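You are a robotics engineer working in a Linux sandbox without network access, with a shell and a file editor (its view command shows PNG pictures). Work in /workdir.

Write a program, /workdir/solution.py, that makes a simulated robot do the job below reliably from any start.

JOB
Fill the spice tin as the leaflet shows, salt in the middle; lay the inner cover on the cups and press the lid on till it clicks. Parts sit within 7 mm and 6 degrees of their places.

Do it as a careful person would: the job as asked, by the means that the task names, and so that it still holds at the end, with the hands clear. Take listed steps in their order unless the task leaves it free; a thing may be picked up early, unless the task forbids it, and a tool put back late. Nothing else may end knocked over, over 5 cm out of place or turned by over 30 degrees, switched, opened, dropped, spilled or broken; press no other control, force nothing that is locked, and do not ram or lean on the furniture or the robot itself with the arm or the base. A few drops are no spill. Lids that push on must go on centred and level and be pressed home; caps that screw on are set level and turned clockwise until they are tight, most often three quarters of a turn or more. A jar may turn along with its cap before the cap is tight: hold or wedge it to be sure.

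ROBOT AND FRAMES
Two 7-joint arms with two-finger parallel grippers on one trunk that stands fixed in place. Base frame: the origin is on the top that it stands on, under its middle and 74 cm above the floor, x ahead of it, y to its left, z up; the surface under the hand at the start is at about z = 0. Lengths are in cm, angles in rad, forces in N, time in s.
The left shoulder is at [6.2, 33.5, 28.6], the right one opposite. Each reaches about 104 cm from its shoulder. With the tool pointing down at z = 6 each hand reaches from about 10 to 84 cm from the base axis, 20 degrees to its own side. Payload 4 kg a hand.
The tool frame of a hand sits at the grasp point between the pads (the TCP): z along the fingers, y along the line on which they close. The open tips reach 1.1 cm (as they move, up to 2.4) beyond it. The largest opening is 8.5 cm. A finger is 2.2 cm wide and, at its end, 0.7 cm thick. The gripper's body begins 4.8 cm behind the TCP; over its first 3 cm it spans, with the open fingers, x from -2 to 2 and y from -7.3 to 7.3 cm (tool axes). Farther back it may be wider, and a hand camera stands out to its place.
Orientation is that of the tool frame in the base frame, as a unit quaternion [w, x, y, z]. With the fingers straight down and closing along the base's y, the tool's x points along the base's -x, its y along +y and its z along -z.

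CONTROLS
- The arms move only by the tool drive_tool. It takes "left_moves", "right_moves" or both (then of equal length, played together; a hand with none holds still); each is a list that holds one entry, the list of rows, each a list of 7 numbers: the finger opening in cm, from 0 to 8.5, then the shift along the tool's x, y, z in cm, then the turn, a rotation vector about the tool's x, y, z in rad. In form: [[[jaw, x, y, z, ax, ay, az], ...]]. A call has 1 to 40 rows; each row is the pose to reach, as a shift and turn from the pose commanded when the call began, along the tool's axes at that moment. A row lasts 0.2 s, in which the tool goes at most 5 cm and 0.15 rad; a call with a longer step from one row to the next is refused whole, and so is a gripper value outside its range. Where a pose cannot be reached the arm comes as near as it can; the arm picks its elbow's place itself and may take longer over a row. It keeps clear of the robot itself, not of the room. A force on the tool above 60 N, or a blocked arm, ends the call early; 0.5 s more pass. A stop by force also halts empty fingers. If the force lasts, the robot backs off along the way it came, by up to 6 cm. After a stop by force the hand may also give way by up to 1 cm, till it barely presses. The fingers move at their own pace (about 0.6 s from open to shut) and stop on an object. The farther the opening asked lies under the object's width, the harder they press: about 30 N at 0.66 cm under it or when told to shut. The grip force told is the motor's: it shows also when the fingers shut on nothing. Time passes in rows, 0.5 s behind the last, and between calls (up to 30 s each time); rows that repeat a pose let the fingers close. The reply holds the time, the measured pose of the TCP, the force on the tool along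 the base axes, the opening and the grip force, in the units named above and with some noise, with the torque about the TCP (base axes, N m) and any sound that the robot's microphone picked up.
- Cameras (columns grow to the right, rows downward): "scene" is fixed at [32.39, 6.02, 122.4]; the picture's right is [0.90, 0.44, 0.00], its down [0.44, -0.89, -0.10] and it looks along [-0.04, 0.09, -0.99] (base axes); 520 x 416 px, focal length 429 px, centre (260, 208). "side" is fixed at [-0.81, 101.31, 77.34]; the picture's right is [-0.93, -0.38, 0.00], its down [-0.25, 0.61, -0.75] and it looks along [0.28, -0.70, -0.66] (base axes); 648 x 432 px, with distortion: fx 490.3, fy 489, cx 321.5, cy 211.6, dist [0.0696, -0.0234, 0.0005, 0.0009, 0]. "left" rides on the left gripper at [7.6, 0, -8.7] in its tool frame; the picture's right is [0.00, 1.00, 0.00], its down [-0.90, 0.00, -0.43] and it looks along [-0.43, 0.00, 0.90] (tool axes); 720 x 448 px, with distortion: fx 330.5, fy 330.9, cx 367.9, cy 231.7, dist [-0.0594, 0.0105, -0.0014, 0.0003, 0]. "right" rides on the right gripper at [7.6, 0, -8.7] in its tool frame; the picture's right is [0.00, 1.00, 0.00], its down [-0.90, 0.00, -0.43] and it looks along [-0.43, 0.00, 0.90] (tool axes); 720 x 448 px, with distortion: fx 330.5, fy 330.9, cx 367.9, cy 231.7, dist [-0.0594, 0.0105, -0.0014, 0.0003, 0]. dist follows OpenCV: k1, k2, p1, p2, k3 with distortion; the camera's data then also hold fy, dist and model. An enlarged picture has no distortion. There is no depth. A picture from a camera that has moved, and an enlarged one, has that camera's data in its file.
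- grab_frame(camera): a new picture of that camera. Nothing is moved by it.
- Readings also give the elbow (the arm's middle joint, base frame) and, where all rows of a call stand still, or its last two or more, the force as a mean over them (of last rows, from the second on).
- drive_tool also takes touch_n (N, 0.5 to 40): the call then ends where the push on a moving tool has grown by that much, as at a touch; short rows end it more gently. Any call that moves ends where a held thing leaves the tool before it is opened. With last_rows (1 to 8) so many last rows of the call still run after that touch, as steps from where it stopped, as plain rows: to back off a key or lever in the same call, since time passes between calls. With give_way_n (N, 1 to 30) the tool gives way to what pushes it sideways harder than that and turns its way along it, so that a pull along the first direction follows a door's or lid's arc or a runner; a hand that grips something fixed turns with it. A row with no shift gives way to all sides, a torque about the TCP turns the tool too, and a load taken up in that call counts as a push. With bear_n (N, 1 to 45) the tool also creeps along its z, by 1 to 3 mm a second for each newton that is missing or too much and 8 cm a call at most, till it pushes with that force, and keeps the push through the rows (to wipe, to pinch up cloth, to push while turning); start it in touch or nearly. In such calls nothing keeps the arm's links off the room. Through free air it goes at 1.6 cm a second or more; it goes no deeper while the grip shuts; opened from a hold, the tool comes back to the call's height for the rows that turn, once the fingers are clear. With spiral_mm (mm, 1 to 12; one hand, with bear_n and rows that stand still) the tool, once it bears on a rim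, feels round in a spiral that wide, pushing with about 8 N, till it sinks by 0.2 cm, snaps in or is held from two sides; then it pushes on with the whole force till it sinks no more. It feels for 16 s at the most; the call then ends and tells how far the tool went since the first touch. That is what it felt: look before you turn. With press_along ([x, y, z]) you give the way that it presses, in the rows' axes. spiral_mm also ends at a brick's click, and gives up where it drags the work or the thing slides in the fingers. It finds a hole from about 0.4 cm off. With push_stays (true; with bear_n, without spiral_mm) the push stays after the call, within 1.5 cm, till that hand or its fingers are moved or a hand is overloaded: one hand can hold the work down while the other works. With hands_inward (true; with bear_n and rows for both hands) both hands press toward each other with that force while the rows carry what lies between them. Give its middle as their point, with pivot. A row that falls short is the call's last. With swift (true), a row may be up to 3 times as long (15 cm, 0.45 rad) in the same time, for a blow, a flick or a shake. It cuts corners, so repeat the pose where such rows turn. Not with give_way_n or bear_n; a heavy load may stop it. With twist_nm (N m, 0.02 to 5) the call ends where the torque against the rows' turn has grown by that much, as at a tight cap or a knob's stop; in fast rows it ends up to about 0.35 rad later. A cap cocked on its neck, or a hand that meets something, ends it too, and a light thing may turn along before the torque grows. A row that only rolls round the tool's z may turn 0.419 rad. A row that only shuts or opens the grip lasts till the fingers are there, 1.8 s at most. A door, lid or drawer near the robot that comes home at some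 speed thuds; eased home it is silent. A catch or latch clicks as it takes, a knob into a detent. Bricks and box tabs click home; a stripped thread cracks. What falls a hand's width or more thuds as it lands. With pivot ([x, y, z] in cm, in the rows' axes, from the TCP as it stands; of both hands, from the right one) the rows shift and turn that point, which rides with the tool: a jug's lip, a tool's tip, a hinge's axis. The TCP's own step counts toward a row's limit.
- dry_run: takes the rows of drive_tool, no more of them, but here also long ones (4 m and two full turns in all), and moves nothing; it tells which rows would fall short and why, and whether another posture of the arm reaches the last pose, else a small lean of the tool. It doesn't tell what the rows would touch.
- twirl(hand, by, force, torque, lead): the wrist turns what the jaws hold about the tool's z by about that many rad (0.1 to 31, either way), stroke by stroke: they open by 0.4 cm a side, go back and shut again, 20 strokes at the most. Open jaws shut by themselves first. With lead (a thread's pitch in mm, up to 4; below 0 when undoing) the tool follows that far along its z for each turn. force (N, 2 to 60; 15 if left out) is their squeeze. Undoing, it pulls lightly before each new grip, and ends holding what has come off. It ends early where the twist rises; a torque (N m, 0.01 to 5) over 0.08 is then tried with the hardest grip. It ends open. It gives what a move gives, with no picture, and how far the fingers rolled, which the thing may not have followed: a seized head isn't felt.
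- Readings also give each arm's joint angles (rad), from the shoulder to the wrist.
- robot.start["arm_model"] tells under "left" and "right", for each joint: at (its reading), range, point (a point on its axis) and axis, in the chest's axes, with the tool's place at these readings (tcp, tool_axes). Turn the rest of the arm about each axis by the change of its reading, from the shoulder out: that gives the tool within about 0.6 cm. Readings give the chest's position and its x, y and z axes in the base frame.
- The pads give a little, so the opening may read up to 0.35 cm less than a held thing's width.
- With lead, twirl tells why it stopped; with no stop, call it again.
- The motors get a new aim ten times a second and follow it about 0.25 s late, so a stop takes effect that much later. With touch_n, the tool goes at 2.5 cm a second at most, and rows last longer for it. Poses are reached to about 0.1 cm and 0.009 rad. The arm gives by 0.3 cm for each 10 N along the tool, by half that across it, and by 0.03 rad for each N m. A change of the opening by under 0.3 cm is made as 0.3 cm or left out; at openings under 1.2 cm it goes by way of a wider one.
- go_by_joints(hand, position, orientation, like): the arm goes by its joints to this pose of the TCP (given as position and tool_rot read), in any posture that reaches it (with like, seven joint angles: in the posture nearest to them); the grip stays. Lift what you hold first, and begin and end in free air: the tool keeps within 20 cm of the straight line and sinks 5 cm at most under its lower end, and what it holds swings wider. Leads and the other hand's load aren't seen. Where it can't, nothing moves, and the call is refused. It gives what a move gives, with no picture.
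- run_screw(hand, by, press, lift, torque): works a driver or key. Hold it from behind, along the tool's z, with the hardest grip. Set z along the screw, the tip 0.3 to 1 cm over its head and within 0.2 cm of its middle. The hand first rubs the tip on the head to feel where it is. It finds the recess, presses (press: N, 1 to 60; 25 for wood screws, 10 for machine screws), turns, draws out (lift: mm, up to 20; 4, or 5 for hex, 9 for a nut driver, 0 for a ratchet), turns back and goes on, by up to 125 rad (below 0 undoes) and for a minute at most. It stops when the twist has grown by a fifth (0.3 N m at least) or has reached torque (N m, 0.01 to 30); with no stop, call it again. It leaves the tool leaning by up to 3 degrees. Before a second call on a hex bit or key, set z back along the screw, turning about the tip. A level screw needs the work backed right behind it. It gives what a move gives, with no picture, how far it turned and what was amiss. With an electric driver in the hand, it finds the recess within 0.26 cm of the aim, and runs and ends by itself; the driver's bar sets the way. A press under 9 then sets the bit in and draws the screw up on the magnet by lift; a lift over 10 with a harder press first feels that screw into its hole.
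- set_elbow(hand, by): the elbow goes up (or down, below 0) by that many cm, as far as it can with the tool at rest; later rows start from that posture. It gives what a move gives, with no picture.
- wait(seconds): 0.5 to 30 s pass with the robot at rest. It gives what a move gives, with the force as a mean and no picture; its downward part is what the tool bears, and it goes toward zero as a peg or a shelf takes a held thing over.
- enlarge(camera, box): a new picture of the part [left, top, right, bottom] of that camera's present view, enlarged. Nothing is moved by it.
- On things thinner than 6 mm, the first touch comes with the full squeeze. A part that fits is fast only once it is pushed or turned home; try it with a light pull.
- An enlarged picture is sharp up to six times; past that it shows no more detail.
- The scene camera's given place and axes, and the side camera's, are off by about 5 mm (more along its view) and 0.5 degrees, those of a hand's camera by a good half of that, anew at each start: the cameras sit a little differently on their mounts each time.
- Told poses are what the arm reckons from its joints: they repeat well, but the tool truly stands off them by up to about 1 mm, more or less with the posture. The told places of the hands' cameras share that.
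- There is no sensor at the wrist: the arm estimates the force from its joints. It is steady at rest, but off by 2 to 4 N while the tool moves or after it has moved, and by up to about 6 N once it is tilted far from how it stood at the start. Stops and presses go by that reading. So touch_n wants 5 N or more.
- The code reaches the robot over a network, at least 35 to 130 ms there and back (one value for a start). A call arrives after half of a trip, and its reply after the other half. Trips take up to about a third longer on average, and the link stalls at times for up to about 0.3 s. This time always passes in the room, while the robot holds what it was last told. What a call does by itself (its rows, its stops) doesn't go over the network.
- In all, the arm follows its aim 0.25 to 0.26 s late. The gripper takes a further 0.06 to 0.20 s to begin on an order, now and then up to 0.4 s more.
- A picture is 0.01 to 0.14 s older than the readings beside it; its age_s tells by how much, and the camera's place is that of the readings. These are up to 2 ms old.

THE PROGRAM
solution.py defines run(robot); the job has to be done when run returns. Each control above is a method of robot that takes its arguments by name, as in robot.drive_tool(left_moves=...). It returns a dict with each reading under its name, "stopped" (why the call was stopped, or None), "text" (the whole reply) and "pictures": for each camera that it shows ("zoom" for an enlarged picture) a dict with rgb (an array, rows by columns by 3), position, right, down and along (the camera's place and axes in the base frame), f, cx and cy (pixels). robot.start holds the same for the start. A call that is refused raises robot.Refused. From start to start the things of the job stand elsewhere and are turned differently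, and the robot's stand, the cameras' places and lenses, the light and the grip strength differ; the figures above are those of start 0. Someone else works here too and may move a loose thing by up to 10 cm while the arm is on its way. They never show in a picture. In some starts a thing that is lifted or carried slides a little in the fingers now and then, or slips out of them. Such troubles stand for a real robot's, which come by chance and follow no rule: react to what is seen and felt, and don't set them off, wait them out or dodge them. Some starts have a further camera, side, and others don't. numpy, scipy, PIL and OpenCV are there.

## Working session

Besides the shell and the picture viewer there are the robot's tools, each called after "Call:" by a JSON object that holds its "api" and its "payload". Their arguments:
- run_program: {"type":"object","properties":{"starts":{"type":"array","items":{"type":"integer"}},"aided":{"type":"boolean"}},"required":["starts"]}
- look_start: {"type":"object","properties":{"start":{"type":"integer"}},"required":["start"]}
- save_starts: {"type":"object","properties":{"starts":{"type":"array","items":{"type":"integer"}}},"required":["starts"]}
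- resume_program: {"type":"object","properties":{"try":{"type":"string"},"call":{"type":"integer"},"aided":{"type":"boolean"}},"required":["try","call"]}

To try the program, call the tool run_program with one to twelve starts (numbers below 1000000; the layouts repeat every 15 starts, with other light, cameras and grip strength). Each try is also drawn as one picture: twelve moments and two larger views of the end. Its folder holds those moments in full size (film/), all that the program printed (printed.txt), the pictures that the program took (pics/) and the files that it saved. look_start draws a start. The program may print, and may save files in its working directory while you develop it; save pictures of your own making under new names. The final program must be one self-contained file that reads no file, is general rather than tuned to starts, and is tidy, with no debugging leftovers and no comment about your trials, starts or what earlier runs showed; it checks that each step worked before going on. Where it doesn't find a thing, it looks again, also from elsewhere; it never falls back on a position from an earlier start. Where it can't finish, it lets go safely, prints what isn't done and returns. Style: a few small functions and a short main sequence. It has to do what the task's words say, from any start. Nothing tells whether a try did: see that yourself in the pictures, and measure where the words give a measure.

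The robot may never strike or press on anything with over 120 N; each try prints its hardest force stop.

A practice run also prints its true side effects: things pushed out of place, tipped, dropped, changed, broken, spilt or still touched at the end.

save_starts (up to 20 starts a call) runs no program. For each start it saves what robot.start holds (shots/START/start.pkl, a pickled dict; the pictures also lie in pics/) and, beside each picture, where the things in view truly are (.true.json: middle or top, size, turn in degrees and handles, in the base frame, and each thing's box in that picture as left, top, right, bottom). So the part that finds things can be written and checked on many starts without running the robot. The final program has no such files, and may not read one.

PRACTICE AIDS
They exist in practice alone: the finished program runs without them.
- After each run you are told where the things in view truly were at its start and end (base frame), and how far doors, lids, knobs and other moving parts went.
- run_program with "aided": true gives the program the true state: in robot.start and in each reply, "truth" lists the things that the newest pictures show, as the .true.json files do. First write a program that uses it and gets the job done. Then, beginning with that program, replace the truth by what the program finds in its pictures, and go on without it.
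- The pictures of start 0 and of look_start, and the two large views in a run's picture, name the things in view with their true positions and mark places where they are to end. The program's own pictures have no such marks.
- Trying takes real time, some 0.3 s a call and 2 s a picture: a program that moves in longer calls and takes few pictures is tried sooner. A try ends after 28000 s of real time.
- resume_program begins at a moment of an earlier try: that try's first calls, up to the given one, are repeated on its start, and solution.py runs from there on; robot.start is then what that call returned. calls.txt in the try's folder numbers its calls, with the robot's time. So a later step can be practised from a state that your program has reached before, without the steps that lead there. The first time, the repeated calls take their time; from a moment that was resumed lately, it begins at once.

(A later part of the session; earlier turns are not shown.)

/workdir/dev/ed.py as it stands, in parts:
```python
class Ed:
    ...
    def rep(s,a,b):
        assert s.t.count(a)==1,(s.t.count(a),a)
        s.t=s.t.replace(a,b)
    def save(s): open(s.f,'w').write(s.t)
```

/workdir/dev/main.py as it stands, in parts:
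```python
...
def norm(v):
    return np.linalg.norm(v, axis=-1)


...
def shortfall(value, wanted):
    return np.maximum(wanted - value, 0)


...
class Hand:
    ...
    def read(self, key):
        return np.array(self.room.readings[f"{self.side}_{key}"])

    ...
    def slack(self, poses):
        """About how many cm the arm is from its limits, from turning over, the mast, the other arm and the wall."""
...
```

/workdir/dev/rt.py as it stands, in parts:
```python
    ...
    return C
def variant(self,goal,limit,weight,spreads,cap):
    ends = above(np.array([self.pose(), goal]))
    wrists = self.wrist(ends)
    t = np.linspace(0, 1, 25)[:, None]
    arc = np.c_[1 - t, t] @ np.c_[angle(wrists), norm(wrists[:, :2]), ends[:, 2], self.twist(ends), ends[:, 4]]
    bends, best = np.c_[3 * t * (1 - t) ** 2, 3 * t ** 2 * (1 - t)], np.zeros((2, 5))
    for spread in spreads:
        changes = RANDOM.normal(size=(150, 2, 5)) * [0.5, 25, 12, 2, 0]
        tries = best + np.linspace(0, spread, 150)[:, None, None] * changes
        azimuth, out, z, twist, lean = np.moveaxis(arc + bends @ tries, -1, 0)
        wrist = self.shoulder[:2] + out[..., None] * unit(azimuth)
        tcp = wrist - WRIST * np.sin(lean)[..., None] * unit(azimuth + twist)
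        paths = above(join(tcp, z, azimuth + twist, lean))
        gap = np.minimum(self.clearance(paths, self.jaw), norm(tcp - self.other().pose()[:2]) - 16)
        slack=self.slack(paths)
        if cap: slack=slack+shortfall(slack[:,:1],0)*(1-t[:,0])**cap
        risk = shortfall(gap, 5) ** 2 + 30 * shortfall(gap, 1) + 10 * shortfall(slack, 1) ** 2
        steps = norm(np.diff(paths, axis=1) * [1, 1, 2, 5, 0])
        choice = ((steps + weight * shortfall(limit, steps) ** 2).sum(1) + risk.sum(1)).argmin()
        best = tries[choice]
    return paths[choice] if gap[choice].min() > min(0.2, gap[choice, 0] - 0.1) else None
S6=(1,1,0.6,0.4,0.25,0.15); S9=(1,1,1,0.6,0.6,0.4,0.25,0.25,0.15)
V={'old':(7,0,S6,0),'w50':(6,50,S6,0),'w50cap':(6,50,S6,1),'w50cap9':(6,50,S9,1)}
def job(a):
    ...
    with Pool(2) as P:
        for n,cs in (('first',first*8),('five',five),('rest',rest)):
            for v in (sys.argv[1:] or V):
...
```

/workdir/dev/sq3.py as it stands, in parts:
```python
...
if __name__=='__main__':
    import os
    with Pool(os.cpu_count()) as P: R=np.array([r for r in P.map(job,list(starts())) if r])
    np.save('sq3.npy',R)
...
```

```bash
cd /workdir; cat dev/main.py | sed -n 780,1120p; cp dev/main.py solution.py
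```

```text
def calibrate(hand):
    """Work out how the camera sits on the hand, from three looks at the tin with the hand turned between."""
    room, terms, misses = hand.room, [], []
    for twist in (np.pi / 2, 0, -np.pi / 2):
        pic = look_into_tin(hand, twist)
        centre, radius, share = fit_circle(pic, TIN, room.at["tin"], TIN.edge_z, (2.2, 0.5, 0.15))
        if share < 0.5:
            room.lost.add("tin")
            raise Trouble("the tin is not where it was")
        rim = pic["position"] + (np.r_[centre, TIN.edge_z] - pic["position"]) * TIN.edge_radius / radius
        terms += [np.c_[hand.rotation().as_matrix(), -np.eye(3, 2)]]
        misses += [TIN.edge_z * UP - rim]
    terms, misses = np.vstack(terms), np.concatenate(misses)
    shift, tin = np.split(np.linalg.lstsq(terms, misses, rcond=None)[0], [3])
    if np.abs(terms @ np.r_[shift, tin] - misses).max() > 0.2:
        raise Trouble("the looks at the tin disagree")
    hand.camera_shift += shift
    room.put("tin", tin)


def inspect(hand):
    """Measure the tin and the top layer of what lies in it."""
    room, pic = hand.room, look_into_tin(hand)
    layers = [list(filter(room.in_tin, layer)) for layer in (["lid"], ["cover"], CUPS)]
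    if not room.in_tin("lid"):
        locate(room, pic, "tin")
    seen = {} if room.in_tin("cover") else room.note(pic)
    for name in next(filter(None, layers), []):
        if not confirm(room, pic, name, room.at[name]) and name in seen:
            confirm(room, pic, name, seen[name])
    room.stirred = False


def check_load(hand, pic):
    """Where the held thing's foot is in the tool frame; it is Trouble if that has slid in the fingers."""
    expected = hand.pose()[:3] + hand.rotation().apply(hand.load_offset)
    xy = measure(pic, SHAPES[hand.load], expected[:2], expected[2])
    if xy is None or norm(xy - expected[:2]) > 0.25:
        raise Trouble(f"the {hand.load} has slid in the fingers")
    return hand.rotation().inv().apply(np.r_[xy, expected[2]] - hand.pose()[:3])


# ---------------------------------------------------------------- handling

def seat_poses(room, name, lean):
    """Poses that set a thing into the tin; beside a ring cup the fingers fit only along the wall."""
    shape, headings = SHAPES[name], angle(room.slot(name)) + turns(2) if name in RING else turns(24)
    poses = holding(room.at["tin"] + room.slot(name), shape.seat_z + shape.hold_z, headings, lean)
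    return at_height(poses, CUP_RELEASE) if shape is CUP else poses


def delivers(hand, name, lean):
    """Whether the hand can set the thing into the tin when it holds it with that lean."""
    poses = seat_poses(hand.room, name, lean)
    return (lean == 0 or name not in CUPS) and np.isfinite(hand.strain(poses, SHAPES[name].hold_width)).any()


def grips(hand, name, xy, leans):
    """Poses that take a thing at xy, and their costs; a grip that can't go on into the tin costs more."""
    shape = SHAPES[name]
    poses = holding(xy[..., None, None, :], shape.hold_z, turns(24), leans[:, None])
    detour = np.array([[0 if delivers(hand, name, lean) else 15] for lean in leans])
    return poses, hand.strain(poses, shape.hold_width + 1.8, name) + detour


def reach_down(hand, name, pose):
    if not hand.feel_down(np.array([at_height(pose, pose[2] + 1.5), pose]), 1.5, pose[2] + 0.3, force=8):
        raise Trouble(f"something is in the way of the grip on the {name}")


def take_hold(hand, name, hold):
    """Shut the fingers on a thing and tell whether they found it no wider than it should be."""
    hand.load, hand.hold = name, hold
    hand.set_jaw(hold.width - 1)
    return hand.read("grip_width") < hold.width + 0.25


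def let_go(hand, xy):
    name, hand.load = hand.load, None
    hand.set_jaw(hand.hold.width + 0.55)
    hand.room.put(name, xy)
    hand.rise()


def pick_up(hand, name, poses, costs):
    room, shape = hand.room, SHAPES[name]
    hand.jaw = shape.hold_width + 1.8
    heading, lean = hand.go_above(poses, costs)[3:]
    for height in (3.5, 0):
        reach_down(hand, name, holding(locate(room, hand.picture(), name), shape.hold_z + height, heading, lean))
    held = take_hold(hand, name, Hold(shape.hold_width, shape.hold_z, lean))
    xy = measure(hand.picture(), shape, room.at[name])
    if not held or xy is None or norm(xy - room.at[name]) > 0.5:
        let_go(hand, room.at[name])
        raise Trouble(f"the grip on the {name} is not right")
    hand.load_offset = hand.rotation().inv().apply(np.r_[xy, 0] - hand.pose()[:3])
    hand.rise()
    hand.load_offset = check_load(hand, hand.picture())


def lower_load(hand):
    """Sink until the load touches, and let go of it."""
    pose = hand.pose()
    on_table = hand.hold.z + PAD * np.cos(pose[4])
    hand.feel_down(at_height(pose, on_table - 1), 0.25, on_table + 0.4)
    let_go(hand, pose[:2] - PAD * np.sin(pose[4]) * unit(pose[3]))


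def set_down(hand):
    """Put the load on a free spot of the table from which a hand can take it into the tin."""
    room, name, shape = hand.room, hand.load, SHAPES[hand.load]
    spots = join(room.free_spots[norm(room.free_spots - room.at["tin"]) > TIN.radius], 0)
    free = np.minimum(room.gap_to_things(spots, name), room.gap_to_fixtures(spots)) - shape.radius
    spots, free = spots[free > 1.5, :2], free[free > 1.5]
    onward = [grips(other, name, spots, LEANS[:1])[1].min((1, 2)) + 10 * other.setbacks for other in room.hands]
    costs = 0.2 * norm(spots - hand.pose()[:2]) + 2 * shortfall(free, 6) + 2 * np.min(onward, 0).clip(0, 40)
    poses = holding(spots[:, None], hand.hold.z, turns(12), hand.hold.lean)
    pose = hand.go_above(poses, hand.strain(poses, hand.hold.width + 1, name) + costs[:, None])
    hand.move(at_height(pose, pose[2] + 2.5), 2)
    lower_load(hand)


def press_home(hand):
    """Push the held lid straight down, harder each time, and tell whether it clicked."""
    for force in (25, 35, 45):
        if not hand.room.clicked:
            hand.follow(hand.pose() - [0, 0, 3.4, 0, 0], 0.1, touch_n=force)
    return hand.room.clicked


def set_into_tin(hand):
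    """Lower the load to its seat and let go of it there."""
    room, name, shape = hand.room, hand.load, SHAPES[hand.load]
    poses = seat_poses(room, name, hand.hold.lean)
    pose = hand.go_above(poses, hand.strain(poses, hand.jaw))
    pic, room.stirred = hand.picture(), True
    check_load(hand, pic)
    if shape is CUP:
        locate(room, pic, "tin")
    elif norm(room.at["tin"] - room.note(pic).get("tin", room.at["tin"])) > 2:
        raise Trouble("the tin has moved")
    seat, offset = room.seat(name), hand.rotation().apply(hand.load_offset)
    pose[:2] = seat - offset[:2]
    rim, seated = TIN.height - offset[2], shape.seat_z - offset[2]
    if shape is CUP:
        off_wall = pose - np.r_[0.05 * room.slot(name), 0, 0, 0]
        path = np.array([at_height(off_wall, rim + 0.5), at_height(off_wall, rim - 1), at_height(pose, rim - 1.5)])
        arrived = hand.feel_down(path, 0.5, rim - 1.2) and hand.feel_down(pose, 0.3, pose[2] + 0.35)
    else:
        hand.move(at_height(pose, rim + 0.8), 1)
        hand.move(at_height(pose, rim + 0.5), 0.1)
        arrived = hand.feel_down(at_height(pose, seated + 0.25), 0.2, seated + 0.45) and (
            press_home(hand) if shape is LID else hand.feel_down(at_height(pose, seated - 0.5), 0.08, seated + 0.12))
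    if not arrived:
        raise Trouble(f"the {name} caught on its way in")
    let_go(hand, seat)


def fetch(room, name):
    """Take a thing from the table into the tin, or to where it can be taken on from."""
    hand, poses, costs = cheapest([(hand, *grips(hand, name, room.at[name], LEANS)) for hand in room.hands])
    if name not in CUPS:  # it will hide the tin from this hand's camera
        inspect(hand)
        if not all(map(room.in_place, PARTS[:PARTS.index(name)])):
            return
    pick_up(hand, name, poses, costs)
    (set_into_tin if delivers(hand, name, hand.hold.lean) else set_down)(hand)


def reseat(room, name):
    """Take a cup that stands wrongly in the tin by the inside of its rim, and set it in its place."""
    outward = np.array([room.at[name] - room.at["tin"], room.slot(name)])
    headings = np.where(norm(outward) > 2, angle(outward), angle(max(outward, key=norm)))
    headings[1] = headings[0] + wrap(2 * (headings[1] - headings[0])) / 2
    poses = join(room.at["tin"] + outward, CUP.seat_z + CUP.height - 0.6 + TIPS, headings + turns(2)[:, None], 0)
    hand, starts, costs = cheapest([(hand, poses[:, 0], hand.strain(poses, 4.6).sum(1) + 5 * hand.parked)
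                                    for hand in room.hands])
    hand.jaw, room.stirred = 1.5, True
    start = hand.go_above(starts, costs)
    goal, lift = poses[norm(starts - start).argmin(), 1], 0.2 if norm(outward[1] - outward[0]) < 1 else 5.5
    hand.move(at_height(start, start[2] + 2), 2)
    if not hand.feel_down(start, 0.3, start[2] + 0.3):
        raise Trouble(f"the fingers do not get into the {name}")
    hand.set_jaw(4.6)
    hand.move(at_height(np.array([start, goal]), start[2] + lift), min(lift, 1))
    hand.feel_down(goal, 0.3, goal[2] + 0.3)
    hand.set_jaw(2.8)
    room.put(name, goal[:2])
    hand.rise()


# ---------------------------------------------------------------- righting what has fallen
# Grips are rows of a pose, a Hold and a cost.

def side_grips(shape, lie, top, upright):
    """Grips across a fallen thing whose upper end points to `top`, to set it down upright or else on its side."""
    holds = [shape.hold_z] if shape is not CUP else [3.4, 2.0] if upright else [3.5, 2.25, 1.0]
    hold, heading, lean = combinations(holds, angle(top) + turns(24), np.linspace(-0.8, 0.8, 17)).T
    pads = lie[:3] + (hold - shape.edge_z / 2)[:, None] * top
    pitch, roll = np.arctan2(unit(heading) @ top[:2], top[2]), np.abs(unit(heading + np.pi / 2) @ top[:2])
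    level = lean - pitch + (0 if upright else np.copysign(np.pi / 2, pitch))
    rest_lean = level.clip(-1.1, 0.8)
    tilt = np.abs(level - rest_lean)  # what is left for the thing to settle by itself
    rest_z = hold * np.cos(tilt) + shape.radius * np.sin(tilt) if upright else shape.radius
    cost = 60 * roll + 15 * np.abs(level) + 20 * tilt + (0 if upright else 45)
    details = np.broadcast_arrays(shape.hold_width, rest_z, rest_lean, cost)
    return np.column_stack([holding(pads[:, :2], pads[:, 2], heading, lean), *details])[(roll < 0.45) & (tilt < 0.5)]


def end_grips(lie):
    """Grips on the top of a lying cup's two ends, for when the fingers have no room at its sides."""
    high, aside, heading = combinations([1.2, 2.2], [-1.2, 0, 1.2], angle(lie[3:]) + np.pi / 2 + turns(2)).T
    poses = holding(lie[:2] + aside[:, None] * unit(heading), lie[2] + high, heading, 0)
    cost = 55 + 5 * (high + np.abs(aside)) + 100 * lie[5]
    return np.column_stack([poses, *np.broadcast_arrays(CUP.height, CUP.radius + high, 0, cost)])


def grips_on_fallen(room, shape, lie, top):
    """The grips that stand a thing up, or that lay a cup on the table, where its two ends can be told apart."""
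    lying, options = shape is CUP and lie[5] < 0.35, []
    if top is not None and not (lying and room.over_tin(lie[:2])):
        options.append(side_grips(shape, lie, top, upright=True))
    if shape is CUP:
        options.append(side_grips(shape, lie, lie[3:], upright=False))
    if lying:
        options.append(end_grips(lie))
    poses, holds, costs = np.hsplit(np.vstack(options).repeat(3, 0), [5, 8])
    across, off_centre = unit(poses[:, 3] + np.pi / 2), np.resize([-0.3, 0, 0.3], costs.shape)
    poses[:, :2] += off_centre * across
    fingers = poses[:, :2] + np.multiply.outer([-0.5, 0.5], (holds[:, :1] + FINGER_ROOM) * across)
    astride_wall = np.not_equal(*(norm(fingers - room.at["tin"]) < TIN.radius)) & (poses[:, 2] - TIPS < TIN.height)
    again = sum((norm(poses[:, :3] - tried[:3]) < 4) * np.cos(poses[:, 3] - tried[3]) ** 2 for tried in room.tried)
    return poses, holds, np.where(astride_wall, np.inf, (costs + 20 * np.abs(off_centre))[:, 0] + 30 * again)


def rescue(room, name):
    """Take a thing that has fallen askew, turn it level in the air and set it down on the table."""
    shape, (lie, top) = SHAPES[name], room.fallen.pop(name)
    if room.clicked:
        raise Hopeless("the lid clicked, but is not seen in its place")
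    poses, holds, costs = grips_on_fallen(room, shape, lie, top)
    jaws, room.at[name], room.stirred = holds[:, 0] + FINGER_ROOM, lie[:2], True
    hand, poses, costs = cheapest([
        (hand, poses, costs + hand.strain(poses, jaws) + 80 * shortfall(hand.clearance(poses, jaws, name), 0.3))
        for hand in room.hands])
    pose = hand.go_above(poses, costs)
    hold = Hold(*holds[norm(poses - pose).argmin()])
    hand.jaw = hold.width + FINGER_ROOM
    room.tried.append(pose)
    reach_down(hand, name, pose)
    if take_hold(hand, name, hold):
        hand.rise(CRUISE + shape.radius * norm(lie[3:5]))
        set_down(hand)
    else:
        let_go(hand, lie[:2])
    room.lost.add(name)


# ---------------------------------------------------------------- the job

def free_hands(room):
    """Set down what is held and lift the hands clear."""
    for hand in room.hands:
        if hand.load:
            set_down(hand)
        hand.rise()


def persist(room, step, *arguments):
    """Do a step; after a mishap, get the hands free and begin it again from what is seen then."""
    for hand in room.hands:
        hand.setbacks = 0
    for _ in range(ATTEMPTS):
        try:
            free_hands(room)
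            return step(*arguments)
        except Trouble as trouble:
            reason = trouble
    raise Hopeless(reason)


def survey(room):
    """Find every thing, and the stretch of table between them."""
    for hand in room.hands:
        hand.park()
        room.note(hand.picture())
    room.overview()
    for name in ["tin"] + PARTS:
        find(room, name)
    pairs = np.array(list(itertools.combinations(room.at.values(), 2)))
    room.free_spots = np.unique(np.linspace(pairs[:, 0], pairs[:, 1], 12).reshape(-1, 2).round(), axis=0)


def assemble(room, names):
    """Work until the camera has shown all of these parts in their places."""
    for _ in range(ATTEMPTS):
        lost = [name for name in names if name in room.lost]
        wrong = [name for name in names if not room.in_place(name)]
        if lost:
            find(room, lost[-1])
            if lost[-1] in room.fallen:
                rescue(room, lost[-1])
        elif room.stirred:
            inspect(hand_at_work(room))
        elif not wrong:
            return
        elif not room.in_tin(wrong[0]):
            fetch(room, wrong[0])
        elif wrong[0] in CUPS:
            reseat(room, wrong[0])
        else:
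            room.lost.add(wrong[0])
    raise Hopeless("the parts do not stay in their places")


def retire(hand):
    """Park the hand; a load that it can't take anywhere is put down on the spot."""
    with suppress(Hopeless):
        persist(hand.room, hand.park)
    if hand.load:
        with suppress(Trouble):
            lower_load(hand)


def run(robot):
    room = Room(robot)
    try:
        persist(room, survey, room)
        for hand in room.hands:
            persist(room, calibrate, hand)
        for count in range(len(PARTS)):
            persist(room, assemble, room, PARTS[:count + 1])
    except Hopeless as reason:
        print(f"Not finished: {reason}. Not in place: {', '.join(itertools.filterfalse(room.in_place, PARTS))}.")
    for hand in room.hands:
        retire(hand)
```

```bash
cd /workdir/dev && python3 - <<'E'
s=open('rt.py').read()
s=s.replace("def variant(self,goal,limit,weight,spreads,cap):","def variant(self,goal,limit,weight,spreads,cap,ws=10,hard=0):")
s=s.replace("10 * shortfall(slack, 1) ** 2","ws * shortfall(slack, 1) ** 2+hard*shortfall(slack,0)")
s=s.replace("'w50cap9':(6,50,S9,1)}","'w50cap9':(6,50,S9,1),'ws50':(6,50,S6,0,50),'ws200':(6,50,S6,0,200),'ws100cap':(6,50,S6,1,100),'hard300':(6,50,S6,0,10,300),'hard300cap':(6,50,S6,1,10,300),'ws200s9':(6,50,S9,0,200)}")
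s=s.replace("for n,cs in (('first',first*8),('five',five),('rest',rest)):","for n,cs in (('first',first*8),('five',five),('rest',rest))[:int(os.environ.get('N',3))]:")
s="import os\n"+s
open('rt.py','w').write(s)
E
N=1 timeout 560 python3 rt.py old w50 ws50 ws200 ws100cap hard300 hard300cap ws200s9
```

```text
first old 40 found 0.95 good 0.25 finegap<0: 0 min 0.2 maxstep 19.7 slack p5 -1.6
first w50 40 found 0.80 good 0.35 finegap<0: 0 min 0.2 maxstep 7.2 slack p5 -8.5
first ws50 40 found 0.55 good 0.50 finegap<0: 0 min 0.2 maxstep 8.1 slack p5 -8.0
first ws200 40 found 0.10 good 0.05 finegap<0: 0 min 1.2 maxstep 13.8 slack p5 0.3
first ws100cap 40 found 1.00 good 0.00 finegap<0: 0 min 4.1 maxstep 6.1 slack p5 -8.5
first hard300 40 found 0.75 good 0.55 finegap<0: 2 min -0.1 maxstep 8.6 slack p5 -7.9
first hard300cap 40 found 1.00 good 0.05 finegap<0: 0 min 4.1 maxstep 5.9 slack p5 -8.5
first ws200s9 40 found 0.40 good 0.40 finegap<0: 0 min 0.5 maxstep 9.0 slack p5 0.4
```

```bash
cd /workdir/dev && sed -i "s/'ws200s9'/'ws30':(6,50,S6,0,30),'ws50s9':(6,50,S9,0,50),'ws200s9'/" rt.py && timeout 570 python3 rt.py old ws30 ws50 ws50s9
```

```text
first old 40 found 0.95 good 0.25 finegap<0: 0 min 0.2 maxstep 19.7 slack p5 -1.6
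first ws30 40 found 0.50 good 0.40 finegap<0: 0 min 0.0 maxstep 7.6 slack p5 -8.4
first ws50 40 found 0.55 good 0.50 finegap<0: 0 min 0.2 maxstep 8.1 slack p5 -8.0
first ws50s9 40 found 0.75 good 0.60 finegap<0: 0 min 0.1 maxstep 8.6 slack p5 -7.5
five old 116 found 0.99 good 0.96 finegap<0: 0 min 0.5 maxstep 12.3 slack p5 0.4
five ws30 116 found 0.97 good 0.96 finegap<0: 0 min 0.4 maxstep 6.3 slack p5 0.7
five ws50 116 found 0.94 good 0.94 finegap<0: 0 min 0.8 maxstep 6.9 slack p5 0.8
five ws50s9 116 found 0.98 good 0.98 finegap<0: 0 min 0.3 maxstep 6.8 slack p5 0.8
rest old 85 found 1.00 good 1.00 finegap<0: 0 min 2.9 maxstep 4.5 slack p5 1.0
rest ws30 85 found 1.00 good 1.00 finegap<0: 0 min 2.9 maxstep 4.6 slack p5 1.0
rest ws50 85 found 1.00 good 1.00 finegap<0: 0 min 2.9 maxstep 5.2 slack p5 1.0
rest ws50s9 85 found 1.00 good 1.00 finegap<0: 0 min 2.9 maxstep 4.4 slack p5 1.0
```

```bash
cd /workdir/dev && cat ed.py && python3 - <<'E'
from ed import Ed
e=Ed()
e.rep("for spread in (1, 1, 0.6, 0.4, 0.25, 0.15):","for spread in (1, 1, 1, 0.6, 0.6, 0.4, 0.25, 0.25, 0.15):")
e.rep("""30 * shortfall(gap, 1) + 10 * shortfall(self.slack(paths), 1) ** 2
            choice = (norm(np.diff(paths, axis=1) * [1, 1, 2, 5, 0]).sum(1) + risk.sum(1)).argmin()
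""","""30 * shortfall(gap, 1) + 50 * shortfall(self.slack(paths), 1) ** 2
            steps = norm(np.diff(paths, axis=1) * [1, 1, 2, 5, 0])
            length = steps + 50 * shortfall(6, steps) ** 2  # a long step could skip over an obstacle
            choice = (length.sum(1) + risk.sum(1)).argmin()
""")
e.save()
E
cp main.py main_v9.py; diff main_v8.py main_v9.py; cp main.py ../solution.py; awk 'length>120' main.py; python3 -m pyflakes main.py 2>&1 | head; python3 -c "import ast;ast.parse(open('../solution.py').read())"
```

```text
class Ed:
    def __init__(s,f='main.py'): s.f=f; s.t=open(f).read()
    def rep(s,a,b):
        assert s.t.count(a)==1,(s.t.count(a),a)
        s.t=s.t.replace(a,b)
    def save(s): open(s.f,'w').write(s.t)
565c565
<         for spread in (1, 1, 0.6, 0.4, 0.25, 0.15):
---
>         for spread in (1, 1, 1, 0.6, 0.6, 0.4, 0.25, 0.25, 0.15):
573,574c573,576
<             risk = shortfall(gap, 5) ** 2 + 30 * shortfall(gap, 1) + 10 * shortfall(self.slack(paths), 1) ** 2
<             choice = (norm(np.diff(paths, axis=1) * [1, 1, 2, 5, 0]).sum(1) + risk.sum(1)).argmin()
---
>             risk = shortfall(gap, 5) ** 2 + 30 * shortfall(gap, 1) + 50 * shortfall(self.slack(paths), 1) ** 2
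>             steps = norm(np.diff(paths, axis=1) * [1, 1, 2, 5, 0])
>             length = steps + 50 * shortfall(6, steps) ** 2  # a long step could skip over an obstacle
>             choice = (length.sum(1) + risk.sum(1)).argmin()
python3.13: No module named pyflakes
```

Call:
{"api": "run_program", "payload": {"starts": [6000,6001,6002,6003,6004,6005,6006,6007,6008,6009,6010,6011]}}

```text
start 6000: the program ran to its end; ended at 656 s after 410 calls; force stops 0; side effects: none; picture: runs/052_start6000/film.png
truly, at the start (base frame, cm): spice tin middle [27.7, 20.7, 3.7], turned -94.0 degrees; salt cup middle [18.2, 43.4, 2.3], turned -93.0 degrees; turmeric cup middle [22.4, 4.3, 2.3], turned -98.0 degrees; chilli cup middle [32.8, 36.4, 2.3], turned -85.0 degrees; coriander cup middle [36.1, 3.3, 2.3], turned -89.0 degrees; mustard seed cup middle [41.1, 41.5, 2.3], turned -110.0 degrees; fennel cup middle [23.8, 35.3, 2.3], turned -83.0 degrees; cumin cup middle [17.5, -4.3, 2.3], turned -95.0 degrees; inner cover middle [33.6, 62.0, 1.0], turned -77.0 degrees; window lid middle [34.3, -23.3, 1.9], turned -109.0 degrees; leaflet middle [60.8, 31.1, 13.3], turned -93.0 degrees
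truly, at the end (base frame, cm): spice tin middle [27.8, 20.4, 3.7], turned -94.0 degrees; salt cup middle [27.8, 20.4, 2.7], turned -154.0 degrees; turmeric cup middle [30.7, 15.2, 2.7], turned -27.0 degrees; chilli cup middle [33.8, 20.4, 2.7], turned -115.0 degrees; coriander cup middle [30.6, 25.5, 2.7], turned 23.0 degrees; mustard seed cup middle [24.8, 25.6, 2.7], turned -117.0 degrees; fennel cup middle [21.9, 20.6, 2.7], turned 153.0 degrees; cumin cup middle [24.7, 15.2, 2.7], turned -94.0 degrees; inner cover middle [27.8, 20.4, 5.9], turned -161.0 degrees; window lid middle [27.8, 20.4, 8.1], turned -58.0 degrees

start 6001: the program ran to its end; ended at 517 s after 321 calls; force stops 0; side effects: none; picture: runs/052_start6001/film.png
truly, at the start (base frame, cm): spice tin middle [31.0, 19.9, 3.7], turned -88.0 degrees; salt cup middle [14.2, 41.8, 2.3], turned -112.0 degrees; turmeric cup middle [14.4, 17.3, 2.3], turned -120.0 degrees; chilli cup middle [30.4, 35.2, 2.3], turned -101.0 degrees; coriander cup middle [25.8, 4.4, 2.3], turned -103.0 degrees; mustard seed cup middle [33.9, 44.9, 2.3], turned -110.0 degrees; fennel cup middle [16.9, 27.1, 2.3], turned -92.0 degrees; cumin cup middle [13.5, 1.5, 2.3], turned -81.0 degrees; inner cover middle [34.6, 61.5, 1.0], turned -83.0 degrees; window lid middle [20.1, -18.1, 1.9], turned -88.0 degrees; leaflet middle [56.5, 13.4, 13.3], turned -101.0 degrees
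truly, at the end (base frame, cm): spice tin middle [31.1, 19.8, 3.7], turned -87.0 degrees; salt cup middle [31.2, 20.0, 2.7], turned -176.0 degrees; turmeric cup middle [33.9, 14.5, 2.7], turned -133.0 degrees; chilli cup middle [37.1, 19.7, 2.7], turned -161.0 degrees; coriander cup middle [34.2, 25.0, 2.7], turned 30.0 degrees; mustard seed cup middle [28.3, 25.2, 2.7], turned 153.0 degrees; fennel cup middle [25.1, 20.0, 2.7], turned -93.0 degrees; cumin cup middle [28.0, 14.7, 2.7], turned -153.0 degrees; inner cover middle [31.1, 19.9, 5.9], turned -159.0 degrees; window lid middle [31.1, 19.8, 8.1], turned -44.0 degrees

start 6002: the program ran to its end; ended at 545 s after 346 calls; force stops 0; side effects: none; picture: runs/052_start6002/film.png
truly, at the start (base frame, cm): spice tin middle [30.9, 19.6, 3.7], turned -97.0 degrees; salt cup middle [14.9, 45.2, 2.3], turned -92.0 degrees; turmeric cup middle [12.8, 11.3, 2.3], turned -114.0 degrees; chilli cup middle [34.4, 35.1, 2.3], turned -100.0 degrees; coriander cup middle [38.5, 3.1, 2.3], turned -101.0 degrees; mustard seed cup middle [39.2, 46.1, 2.3], turned -106.0 degrees; fennel cup middle [25.1, 36.0, 2.3], turned -70.0 degrees; cumin cup middle [16.5, -0.7, 2.3], turned -99.0 degrees; inner cover middle [20.9, 60.0, 1.0], turned -98.0 degrees; window lid middle [40.5, -19.8, 1.9], turned -98.0 degrees; leaflet middle [57.4, 31.7, 13.3], turned -97.0 degrees
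truly, at the end (base frame, cm): spice tin middle [30.9, 19.7, 3.7], turned -98.0 degrees; salt cup middle [30.9, 19.8, 2.7], turned -172.0 degrees; turmeric cup middle [33.8, 14.5, 2.7], turned -48.0 degrees; chilli cup middle [36.9, 19.6, 2.7], turned -147.0 degrees; coriander cup middle [33.8, 25.0, 2.7], turned 3.0 degrees; mustard seed cup middle [27.9, 24.9, 2.7], turned -140.0 degrees; fennel cup middle [25.0, 20.0, 2.7], turned -147.0 degrees; cumin cup middle [27.7, 14.7, 2.7], turned -112.0 degrees; inner cover middle [30.8, 19.7, 5.9], turned 172.0 degrees; window lid middle [30.9, 19.7, 8.1], turned -53.0 degrees

start 6003: the program ran to its end; ended at 492 s after 310 calls; force stops 0; side effects: none; picture: runs/052_start6003/film.png
truly, at the start (base frame, cm): spice tin middle [31.1, 19.9, 3.7], turned -83.0 degrees; salt cup middle [19.6, 42.9, 2.3], turned -85.0 degrees; turmeric cup middle [22.4, 4.2, 2.3], turned -75.0 degrees; chilli cup middle [33.6, 35.4, 2.3], turned -87.0 degrees; coriander cup middle [35.2, 4.5, 2.3], turned -97.0 degrees; mustard seed cup middle [29.0, 44.1, 2.3], turned -106.0 degrees; fennel cup middle [11.7, 23.6, 2.3], turned -92.0 degrees; cumin cup middle [13.1, 7.0, 2.3], turned -99.0 degrees; inner cover middle [28.2, 59.1, 1.0], turned -98.0 degrees; window lid middle [32.2, -19.4, 1.9], turned -96.0 degrees; leaflet middle [57.4, 29.5, 13.3], turned -81.0 degrees
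truly, at the end (base frame, cm): spice tin middle [31.2, 20.0, 3.7], turned -83.0 degrees; salt cup middle [31.3, 20.1, 2.7], turned -131.0 degrees; turmeric cup middle [34.2, 14.8, 2.7], turned -90.0 degrees; chilli cup middle [37.2, 20.0, 2.7], turned -164.0 degrees; coriander cup middle [34.2, 25.2, 2.7], turned 6.0 degrees; mustard seed cup middle [28.2, 25.2, 2.7], turned 163.0 degrees; fennel cup middle [25.3, 20.2, 2.7], turned -48.0 degrees; cumin cup middle [28.1, 14.8, 2.7], turned -132.0 degrees; inner cover middle [31.2, 20.0, 5.9], turned -174.0 degrees; window lid middle [31.2, 20.0, 8.1], turned -66.0 degrees

start 6004: the program ran to its end; ended at 422 s after 259 calls; force stops 0; side effects: none; picture: runs/052_start6004/film.png
truly, at the start (base frame, cm): spice tin middle [31.3, 19.4, 3.7], turned -89.0 degrees; salt cup middle [13.5, 44.2, 2.3], turned -61.0 degrees; turmeric cup middle [14.3, 7.3, 2.3], turned -110.0 degrees; chilli cup middle [34.4, 34.1, 2.3], turned -99.0 degrees; coriander cup middle [33.7, 3.1, 2.3], turned -87.0 degrees; mustard seed cup middle [34.7, 44.3, 2.3], turned -104.0 degrees; fennel cup middle [25.7, 39.5, 2.3], turned -89.0 degrees; cumin cup middle [21.1, -2.8, 2.3], turned -61.0 degrees; inner cover middle [22.6, 59.9, 1.0], turned -79.0 degrees; window lid middle [37.6, -13.5, 1.9], turned -91.0 degrees; leaflet middle [55.3, 24.1, 13.3], turned -82.0 degrees
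truly, at the end (base frame, cm): spice tin middle [31.2, 19.6, 3.7], turned -89.0 degrees; salt cup middle [31.2, 19.6, 2.7], turned -153.0 degrees; turmeric cup middle [34.1, 14.4, 2.7], turned -67.0 degrees; chilli cup middle [37.3, 19.5, 2.7], turned -37.0 degrees; coriander cup middle [34.4, 24.7, 2.7], turned 32.0 degrees; mustard seed cup middle [28.3, 24.8, 2.7], turned 166.0 degrees; fennel cup middle [25.3, 19.6, 2.7], turned -88.0 degrees; cumin cup middle [28.3, 14.3, 2.7], turned -63.0 degrees; inner cover middle [31.2, 19.6, 5.9], turned -170.0 degrees; window lid middle [31.2, 19.6, 8.1], turned -60.0 degrees

start 6005: the program ran to its end; ended at 586 s after 318 calls; force stops 0; side effects: none; picture: runs/052_start6005/film.png
truly, at the start (base frame, cm): spice tin middle [23.7, 12.6, 3.7], turned -137.0 degrees; salt cup middle [18.2, 35.0, 2.3], turned -118.0 degrees; turmeric cup middle [2.3, 15.8, 2.3], turned -112.0 degrees; chilli cup middle [36.0, 21.0, 2.3], turned -130.0 degrees; coriander cup middle [9.6, 5.7, 2.3], turned -157.0 degrees; mustard seed cup middle [41.1, 27.8, 2.3], turned -149.0 degrees; fennel cup middle [27.6, 29.2, 2.3], turned -133.0 degrees; cumin cup middle [-7.1, 9.3, 2.3], turned -126.0 degrees; inner cover middle [52.2, 41.8, 1.0], turned -169.0 degrees; window lid middle [-5.4, -19.2, 1.9], turned -140.0 degrees; leaflet middle [46.1, -0.9, 13.3], turned -139.0 degrees
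truly, at the end (base frame, cm): spice tin middle [23.7, 12.4, 3.7], turned -137.0 degrees; turmeric cup middle [22.3, 6.7, 2.7], turned 3.0 degrees; chilli cup middle [28.0, 8.3, 2.7], turned 154.0 degrees; coriander cup middle [29.6, 14.1, 2.7], turned -153.0 degrees; mustard seed cup middle [25.3, 18.2, 2.7], turned 121.0 degrees; fennel cup middle [19.7, 16.8, 2.7], turned -76.0 degrees; cumin cup middle [18.0, 11.0, 2.7], turned 117.0 degrees; inner cover middle [23.8, 12.4, 5.9], turned 127.0 degrees; window lid middle [23.7, 12.4, 8.1], turned 158.0 degrees

start 6006: the program ran to its end; ended at 509 s after 294 calls; force stops 0; side effects: none; picture: runs/052_start6006/film.png
truly, at the start (base frame, cm): spice tin middle [29.8, 19.1, 3.7], turned -92.0 degrees; salt cup middle [16.5, 44.6, 2.3], turned -85.0 degrees; turmeric cup middle [11.7, 12.7, 2.3], turned -86.0 degrees; chilli cup middle [34.9, 36.0, 2.3], turned -96.0 degrees; coriander cup middle [20.7, 3.9, 2.3], turned -98.0 degrees; mustard seed cup middle [29.0, 44.5, 2.3], turned -86.0 degrees; fennel cup middle [21.6, 35.7, 2.3], turned -57.0 degrees; cumin cup middle [11.0, 0.8, 2.3], turned -66.0 degrees; inner cover middle [38.4, 60.9, 1.0], turned -120.0 degrees; window lid middle [26.0, -21.1, 1.9], turned -63.0 degrees; leaflet middle [62.3, 14.1, 13.3], turned -91.0 degrees
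truly, at the end (base frame, cm): spice tin middle [29.9, 19.0, 3.7], turned -92.0 degrees; turmeric cup middle [32.9, 13.8, 2.7], turned -55.0 degrees; chilli cup middle [35.8, 18.9, 2.7], turned -97.0 degrees; coriander cup middle [32.8, 24.1, 2.7], turned -108.0 degrees; mustard seed cup middle [26.9, 24.1, 2.7], turned -138.0 degrees; fennel cup middle [23.9, 19.0, 2.7], turned -163.0 degrees; cumin cup middle [26.8, 13.8, 2.7], turned -173.0 degrees; inner cover middle [29.8, 18.9, 5.9], turned 165.0 degrees; window lid middle [29.9, 19.0, 8.1], turned -33.0 degrees

start 6007: the program ran to its end; ended at 693 s after 412 calls; force stops 0; side effects: none; picture: runs/052_start6007/film.png
truly, at the start (base frame, cm): spice tin middle [33.4, 20.0, 3.7], turned -92.0 degrees; salt cup middle [14.8, 44.2, 2.3], turned -69.0 degrees; turmeric cup middle [17.6, 10.9, 2.3], turned -114.0 degrees; chilli cup middle [35.7, 34.4, 2.3], turned -84.0 degrees; coriander cup middle [33.2, 3.3, 2.3], turned -83.0 degrees; mustard seed cup middle [23.9, 44.0, 2.3], turned -106.0 degrees; fennel cup middle [17.3, 23.0, 2.3], turned -73.0 degrees; cumin cup middle [16.2, 0.9, 2.3], turned -84.0 degrees; inner cover middle [38.0, 60.5, 1.0], turned -101.0 degrees; window lid middle [34.2, -22.4, 1.9], turned -123.0 degrees; leaflet middle [60.9, 21.7, 13.3], turned -95.0 degrees
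truly, at the end (base frame, cm): spice tin middle [33.6, 20.0, 3.7], turned -92.0 degrees; turmeric cup middle [36.4, 14.7, 2.7], turned -72.0 degrees; chilli cup middle [39.6, 19.7, 2.7], turned -63.0 degrees; coriander cup middle [36.6, 25.1, 2.7], turned 26.0 degrees; mustard seed cup middle [30.8, 25.3, 2.7], turned 164.0 degrees; fennel cup middle [27.6, 20.2, 2.7], turned 33.0 degrees; cumin cup middle [30.3, 15.0, 2.7], turned -133.0 degrees; inner cover middle [33.7, 20.0, 5.9], turned -175.0 degrees; window lid middle [33.6, 20.0, 8.1], turned -78.0 degrees

start 6008: the program ran to its end; ended at 434 s after 259 calls; force stops 0; side effects: none; picture: runs/052_start6008/film.png
truly, at the start (base frame, cm): spice tin middle [31.2, 19.4, 3.7], turned -91.0 degrees; salt cup middle [21.8, 46.0, 2.3], turned -54.0 degrees; turmeric cup middle [12.3, 15.5, 2.3], turned -102.0 degrees; chilli cup middle [38.7, 39.0, 2.3], turned -86.0 degrees; coriander cup middle [32.6, 3.7, 2.3], turned -86.0 degrees; mustard seed cup middle [34.0, 46.8, 2.3], turned -95.0 degrees; fennel cup middle [18.6, 34.0, 2.3], turned -87.0 degrees; cumin cup middle [17.1, -2.3, 2.3], turned -127.0 degrees; inner cover middle [41.0, 60.8, 1.0], turned -85.0 degrees; window lid middle [41.7, -15.8, 1.9], turned -86.0 degrees; leaflet middle [54.1, 23.0, 13.3], turned -92.0 degrees
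truly, at the end (base frame, cm): spice tin middle [31.3, 19.6, 3.7], turned -91.0 degrees; salt cup middle [31.3, 19.6, 2.7], turned -132.0 degrees; chilli cup middle [37.3, 19.4, 2.7], turned -56.0 degrees; coriander cup middle [34.3, 24.7, 2.7], turned 32.0 degrees; mustard seed cup middle [28.3, 24.8, 2.7], turned 177.0 degrees; fennel cup middle [25.2, 19.6, 2.7], turned -73.0 degrees; inner cover middle [31.2, 19.5, 5.9], turned -160.0 degrees; window lid middle [31.3, 19.6, 8.1], turned -55.0 degrees

start 6009: the program ran to its end; ended at 626 s after 373 calls; force stops 0; side effects: none; picture: runs/052_start6009/film.png
truly, at the start (base frame, cm): spice tin middle [31.6, 19.6, 3.7], turned -92.0 degrees; salt cup middle [13.6, 44.0, 2.3], turned -95.0 degrees; turmeric cup middle [13.2, 13.5, 2.3], turned -119.0 degrees; chilli cup middle [31.9, 34.7, 2.3], turned -115.0 degrees; coriander cup middle [34.3, 4.2, 2.3], turned -76.0 degrees; mustard seed cup middle [37.0, 45.3, 2.3], turned -65.0 degrees; fennel cup middle [15.6, 24.0, 2.3], turned -109.0 degrees; cumin cup middle [18.5, -4.0, 2.3], turned -87.0 degrees; inner cover middle [20.7, 60.4, 1.0], turned -89.0 degrees; window lid middle [29.7, -21.7, 1.9], turned -93.0 degrees; leaflet middle [57.6, 30.8, 13.3], turned -78.0 degrees
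truly, at the end (base frame, cm): spice tin middle [31.5, 19.8, 3.7], turned -92.0 degrees; salt cup middle [31.7, 19.9, 2.7], turned -176.0 degrees; turmeric cup middle [34.4, 14.6, 2.7], turned -72.0 degrees; chilli cup middle [37.5, 19.9, 2.7], turned 169.0 degrees; coriander cup middle [34.4, 25.1, 2.7], turned -109.0 degrees; mustard seed cup middle [28.5, 25.0, 2.7], turned -138.0 degrees; fennel cup middle [25.7, 19.8, 2.7], turned 56.0 degrees; cumin cup middle [28.4, 14.6, 2.7], turned -131.0 degrees; inner cover middle [31.5, 19.8, 5.9], turned -178.0 degrees; window lid middle [31.5, 19.8, 8.1], turned -60.0 degrees

start 6010: the program ran to its end; ended at 478 s after 291 calls; force stops 0; side effects: none; picture: runs/052_start6010/film.png
truly, at the start (base frame, cm): spice tin middle [33.2, 20.9, 3.7], turned -87.0 degrees; salt cup middle [21.0, 43.5, 2.3], turned -77.0 degrees; turmeric cup middle [17.0, 14.0, 2.3], turned -60.0 degrees; chilli cup middle [40.1, 35.4, 2.3], turned -94.0 degrees; coriander cup middle [31.3, 4.8, 2.3], turned -64.0 degrees; mustard seed cup middle [31.3, 38.7, 2.3], turned -97.0 degrees; fennel cup middle [15.1, 25.3, 2.3], turned -101.0 degrees; cumin cup middle [14.0, 2.1, 2.3], turned -64.0 degrees; inner cover middle [21.0, 58.2, 1.0], turned -97.0 degrees; window lid middle [34.5, -21.6, 1.9], turned -82.0 degrees; leaflet middle [59.1, 13.1, 13.3], turned -91.0 degrees
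truly, at the end (base frame, cm): spice tin middle [33.2, 20.9, 3.7], turned -87.0 degrees; salt cup middle [33.2, 20.9, 2.7], turned -155.0 degrees; turmeric cup middle [36.0, 15.6, 2.7], turned -15.0 degrees; chilli cup middle [39.1, 21.0, 2.7], turned -107.0 degrees; coriander cup middle [36.0, 26.1, 2.7], turned 42.0 degrees; mustard seed cup middle [30.2, 26.1, 2.7], turned 177.0 degrees; fennel cup middle [27.2, 21.0, 2.7], turned 51.0 degrees; inner cover middle [33.3, 20.9, 5.9], turned 173.0 degrees; window lid middle [33.2, 20.9, 8.1], turned -37.0 degrees

start 6011: the program ran to its end; ended at 484 s after 291 calls; force stops 0; side effects: none; picture: runs/052_start6011/film.png
truly, at the start (base frame, cm): spice tin middle [34.9, 20.8, 3.7], turned -87.0 degrees; salt cup middle [12.0, 41.6, 2.3], turned -87.0 degrees; turmeric cup middle [12.2, 15.2, 2.3], turned -101.0 degrees; chilli cup middle [39.4, 35.2, 2.3], turned -91.0 degrees; coriander cup middle [40.4, 5.7, 2.3], turned -127.0 degrees; mustard seed cup middle [29.5, 43.5, 2.3], turned -77.0 degrees; fennel cup middle [17.4, 30.5, 2.3], turned -107.0 degrees; cumin cup middle [18.0, -2.2, 2.3], turned -79.0 degrees; inner cover middle [30.4, 63.0, 1.0], turned -88.0 degrees; window lid middle [40.5, -14.0, 1.9], turned -106.0 degrees; leaflet middle [56.3, 20.9, 13.3], turned -90.0 degrees
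truly, at the end (base frame, cm): spice tin middle [34.9, 20.9, 3.7], turned -87.0 degrees; salt cup middle [34.9, 21.0, 2.7], turned -162.0 degrees; turmeric cup middle [37.9, 15.7, 2.7], turned -72.0 degrees; chilli cup middle [40.9, 21.0, 2.7], turned -148.0 degrees; coriander cup middle [37.8, 26.1, 2.7], turned -20.0 degrees; mustard seed cup middle [31.9, 26.2, 2.7], turned -165.0 degrees; fennel cup middle [28.9, 21.0, 2.7], turned -154.0 degrees; cumin cup middle [31.8, 15.8, 2.7], turned -93.0 degrees; inner cover middle [34.9, 20.9, 5.9], turned -162.0 degrees; window lid middle [34.9, 20.9, 8.1], turned -75.0 degrees
```

```bash
cd /workdir; cat dev/audit.py; cat dev/around.py; for d in runs/052_start*; do echo $d $(wc -c < $d/printed.txt); done; python3 dev/audit.py runs/052_start*
```

```text
"""Per try: searches (scene pictures after the survey), and a sheet of the last look at the open tin."""
import sys, json, glob, os, numpy as np
sys.path.insert(0,'/workdir/dev')
from main import *
from PIL import Image, ImageDraw
def load(f):
    j=json.load(open(f[:-4]+'.json')); p={k:(np.array(v) if isinstance(v,list) else v) for k,v in j.items()}
    p['rgb']=np.array(Image.open(f).convert('RGB')); return p
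tiles=[]
for d in sys.argv[1:]:
    fs=[f for f in sorted(glob.glob(d+'/pics/*.png')) if not f.split('/')[-1].startswith('000')]
    scenes=[f.split('/')[-1][:3] for f in fs if 'scene' in f][1:]
    hand=[f for f in fs if 'scene' not in f]
    P=[(f,json.load(open(f[:-4]+'.json'))) for f in hand]
    z=np.array([j['position'][2] for f,j in P])
    grips=[f.split('/')[-1][:3] for i,(f,j) in enumerate(P) if 0<i<len(P)-1 and z[i]<15.5 and z[i]<z[i-1] and z[i]<z[i+1]]
    last=load(hand[-1]); r=last['position']; 
    tin=(r+7.6*(0.9*last['down']+0.43*last['along']))[:2]
    best=None
    for f in hand[::-1]:
        p=load(f)
        if abs(p['position'][2]-25.7)<1 and norm(p['position'][:2]-tin)<10:
            if any(spice_at(p,join(tin+6*unit(a),4.9))=='chilli' for a in turns(24)): best=p,f; break
    print(d[-4:], 'grips',len(grips),'searches at',scenes, 'printed', repr(open(d+'/printed.txt').read()))
    if best:
        g=lattice(np.arange(11,-11,-0.08),np.arange(11,-11,-0.08))
        im=Image.fromarray(cv2.remap(best[0]['rgb'],*project(best[0],join(tin+g,4.9)),cv2.INTER_CUBIC))
        ImageDraw.Draw(im).text((3,3),d[-4:]+' '+best[1].split('/')[-1][:3],fill=(255,255,0)); tiles.append(im)
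s=tiles[0].size[0]; m=Image.new('RGB',(4*s,s*((len(tiles)+3)//4)))
for i,t in enumerate(tiles): m.paste(t,(s*(i%4),s*(i//4)))
m.save('/workdir/dev/m1.png')
"""Rows of pictures round given moments: dir:n ..."""
import sys,glob
from PIL import Image, ImageDraw
rows=[]
for a in sys.argv[1:]:
    d,n=a.split(':'); fs=sorted(glob.glob(glob.glob(f'/workdir/runs/*_start{d}')[-1]+'/pics/*.png')); i=[k for k,f in enumerate(fs) if f.split('/')[-1][:3]==n][0]
    rows.append([(d,f) for f in fs[i-2:i+2]])
w,h=360,224
m=Image.new('RGB',(w*4,h*len(rows)))
for r,row in enumerate(rows):
    for c,(d,f) in enumerate(row):
        im=Image.open(f).convert('RGB').resize((w,h)); ImageDraw.Draw(im).text((4,4),d+' '+f.split('/')[-1],fill=(255,255,0)); m.paste(im,(w*c,h*r))
m.save('/workdir/dev/m1.png')
runs/052_start6000 0
runs/052_start6001 0
runs/052_start6002 0
runs/052_start6003 0
runs/052_start6004 0
runs/052_start6005 0
runs/052_start6006 0
runs/052_start6007 0
runs/052_start6008 0
runs/052_start6009 0
runs/052_start6010 0
runs/052_start6011 0
6000 grips 17 searches at ['108', '234', '319', '338', '393'] printed ''
6001 grips 14 searches at ['104', '264'] printed ''
6002 grips 16 searches at ['101', '183', '201', '303'] printed ''
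6003 grips 14 searches at ['127'] printed ''
6004 grips 11 searches at [] printed ''
6005 grips 13 searches at ['129', '326'] printed ''
6006 grips 12 searches at [] printed ''
6007 grips 17 searches at ['045', '086', '106', '201', '235', '298'] printed ''
6008 grips 11 searches at [] printed ''
6009 grips 15 searches at ['052', '094', '185', '244'] printed ''
6010 grips 11 searches at ['012', '017', '024', '028', '032'] printed ''
6011 grips 12 searches at ['168', '299'] printed ''
```

View /workdir/dev/m1.png

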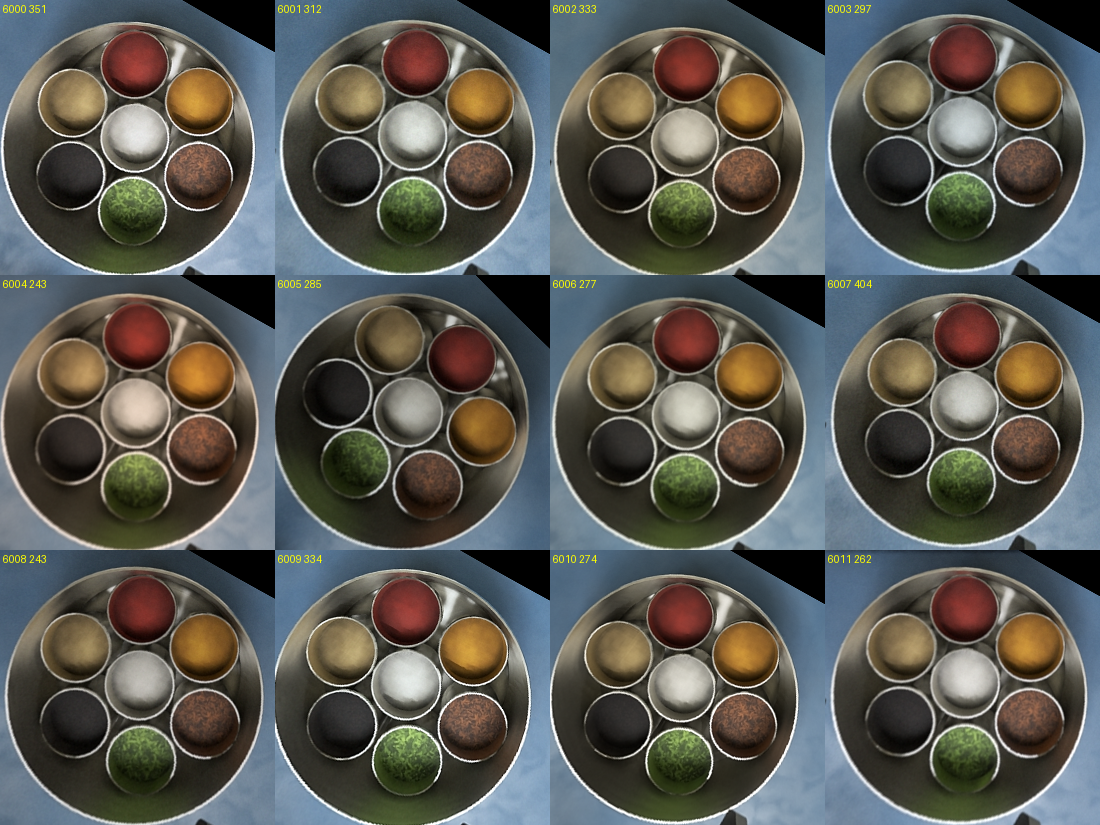

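```bash
cd /workdir; python3 dev/around.py 6000:108 6000:234 6000:319 6000:338 6000:393 6001:104 6001:264; cp dev/m1.png dev/m2.png; python3 dev/around.py 6002:101 6002:183 6002:201 6002:303 6003:127 6005:129 6005:326; head -30 runs/052_start6000/calls.txt; ls runs/052_start6000
```

```text
1 7.5 s dry_run
2 11.5 s drive_tool
3 15.4 s drive_tool
4 15.5 s grab_frame
5 16.3 s dry_run
6 20.5 s drive_tool
7 20.6 s grab_frame
8 21.0 s grab_frame
9 22.9 s dry_run
10 26.3 s drive_tool
11 29.6 s drive_tool
12 29.7 s grab_frame
13 30.1 s dry_run
14 33.5 s drive_tool
15 33.5 s grab_frame
16 34.0 s dry_run
17 38.0 s drive_tool
18 38.0 s grab_frame
19 38.5 s dry_run
20 42.8 s drive_tool
21 43.2 s dry_run
22 47.4 s drive_tool
23 47.4 s grab_frame
24 47.8 s dry_run
25 51.8 s drive_tool
26 51.8 s grab_frame
27 52.3 s dry_run
28 56.2 s drive_tool
29 56.3 s grab_frame
30 56.8 s dry_run
calls.txt
film
film.png
pics
printed.txt
solution.py
```

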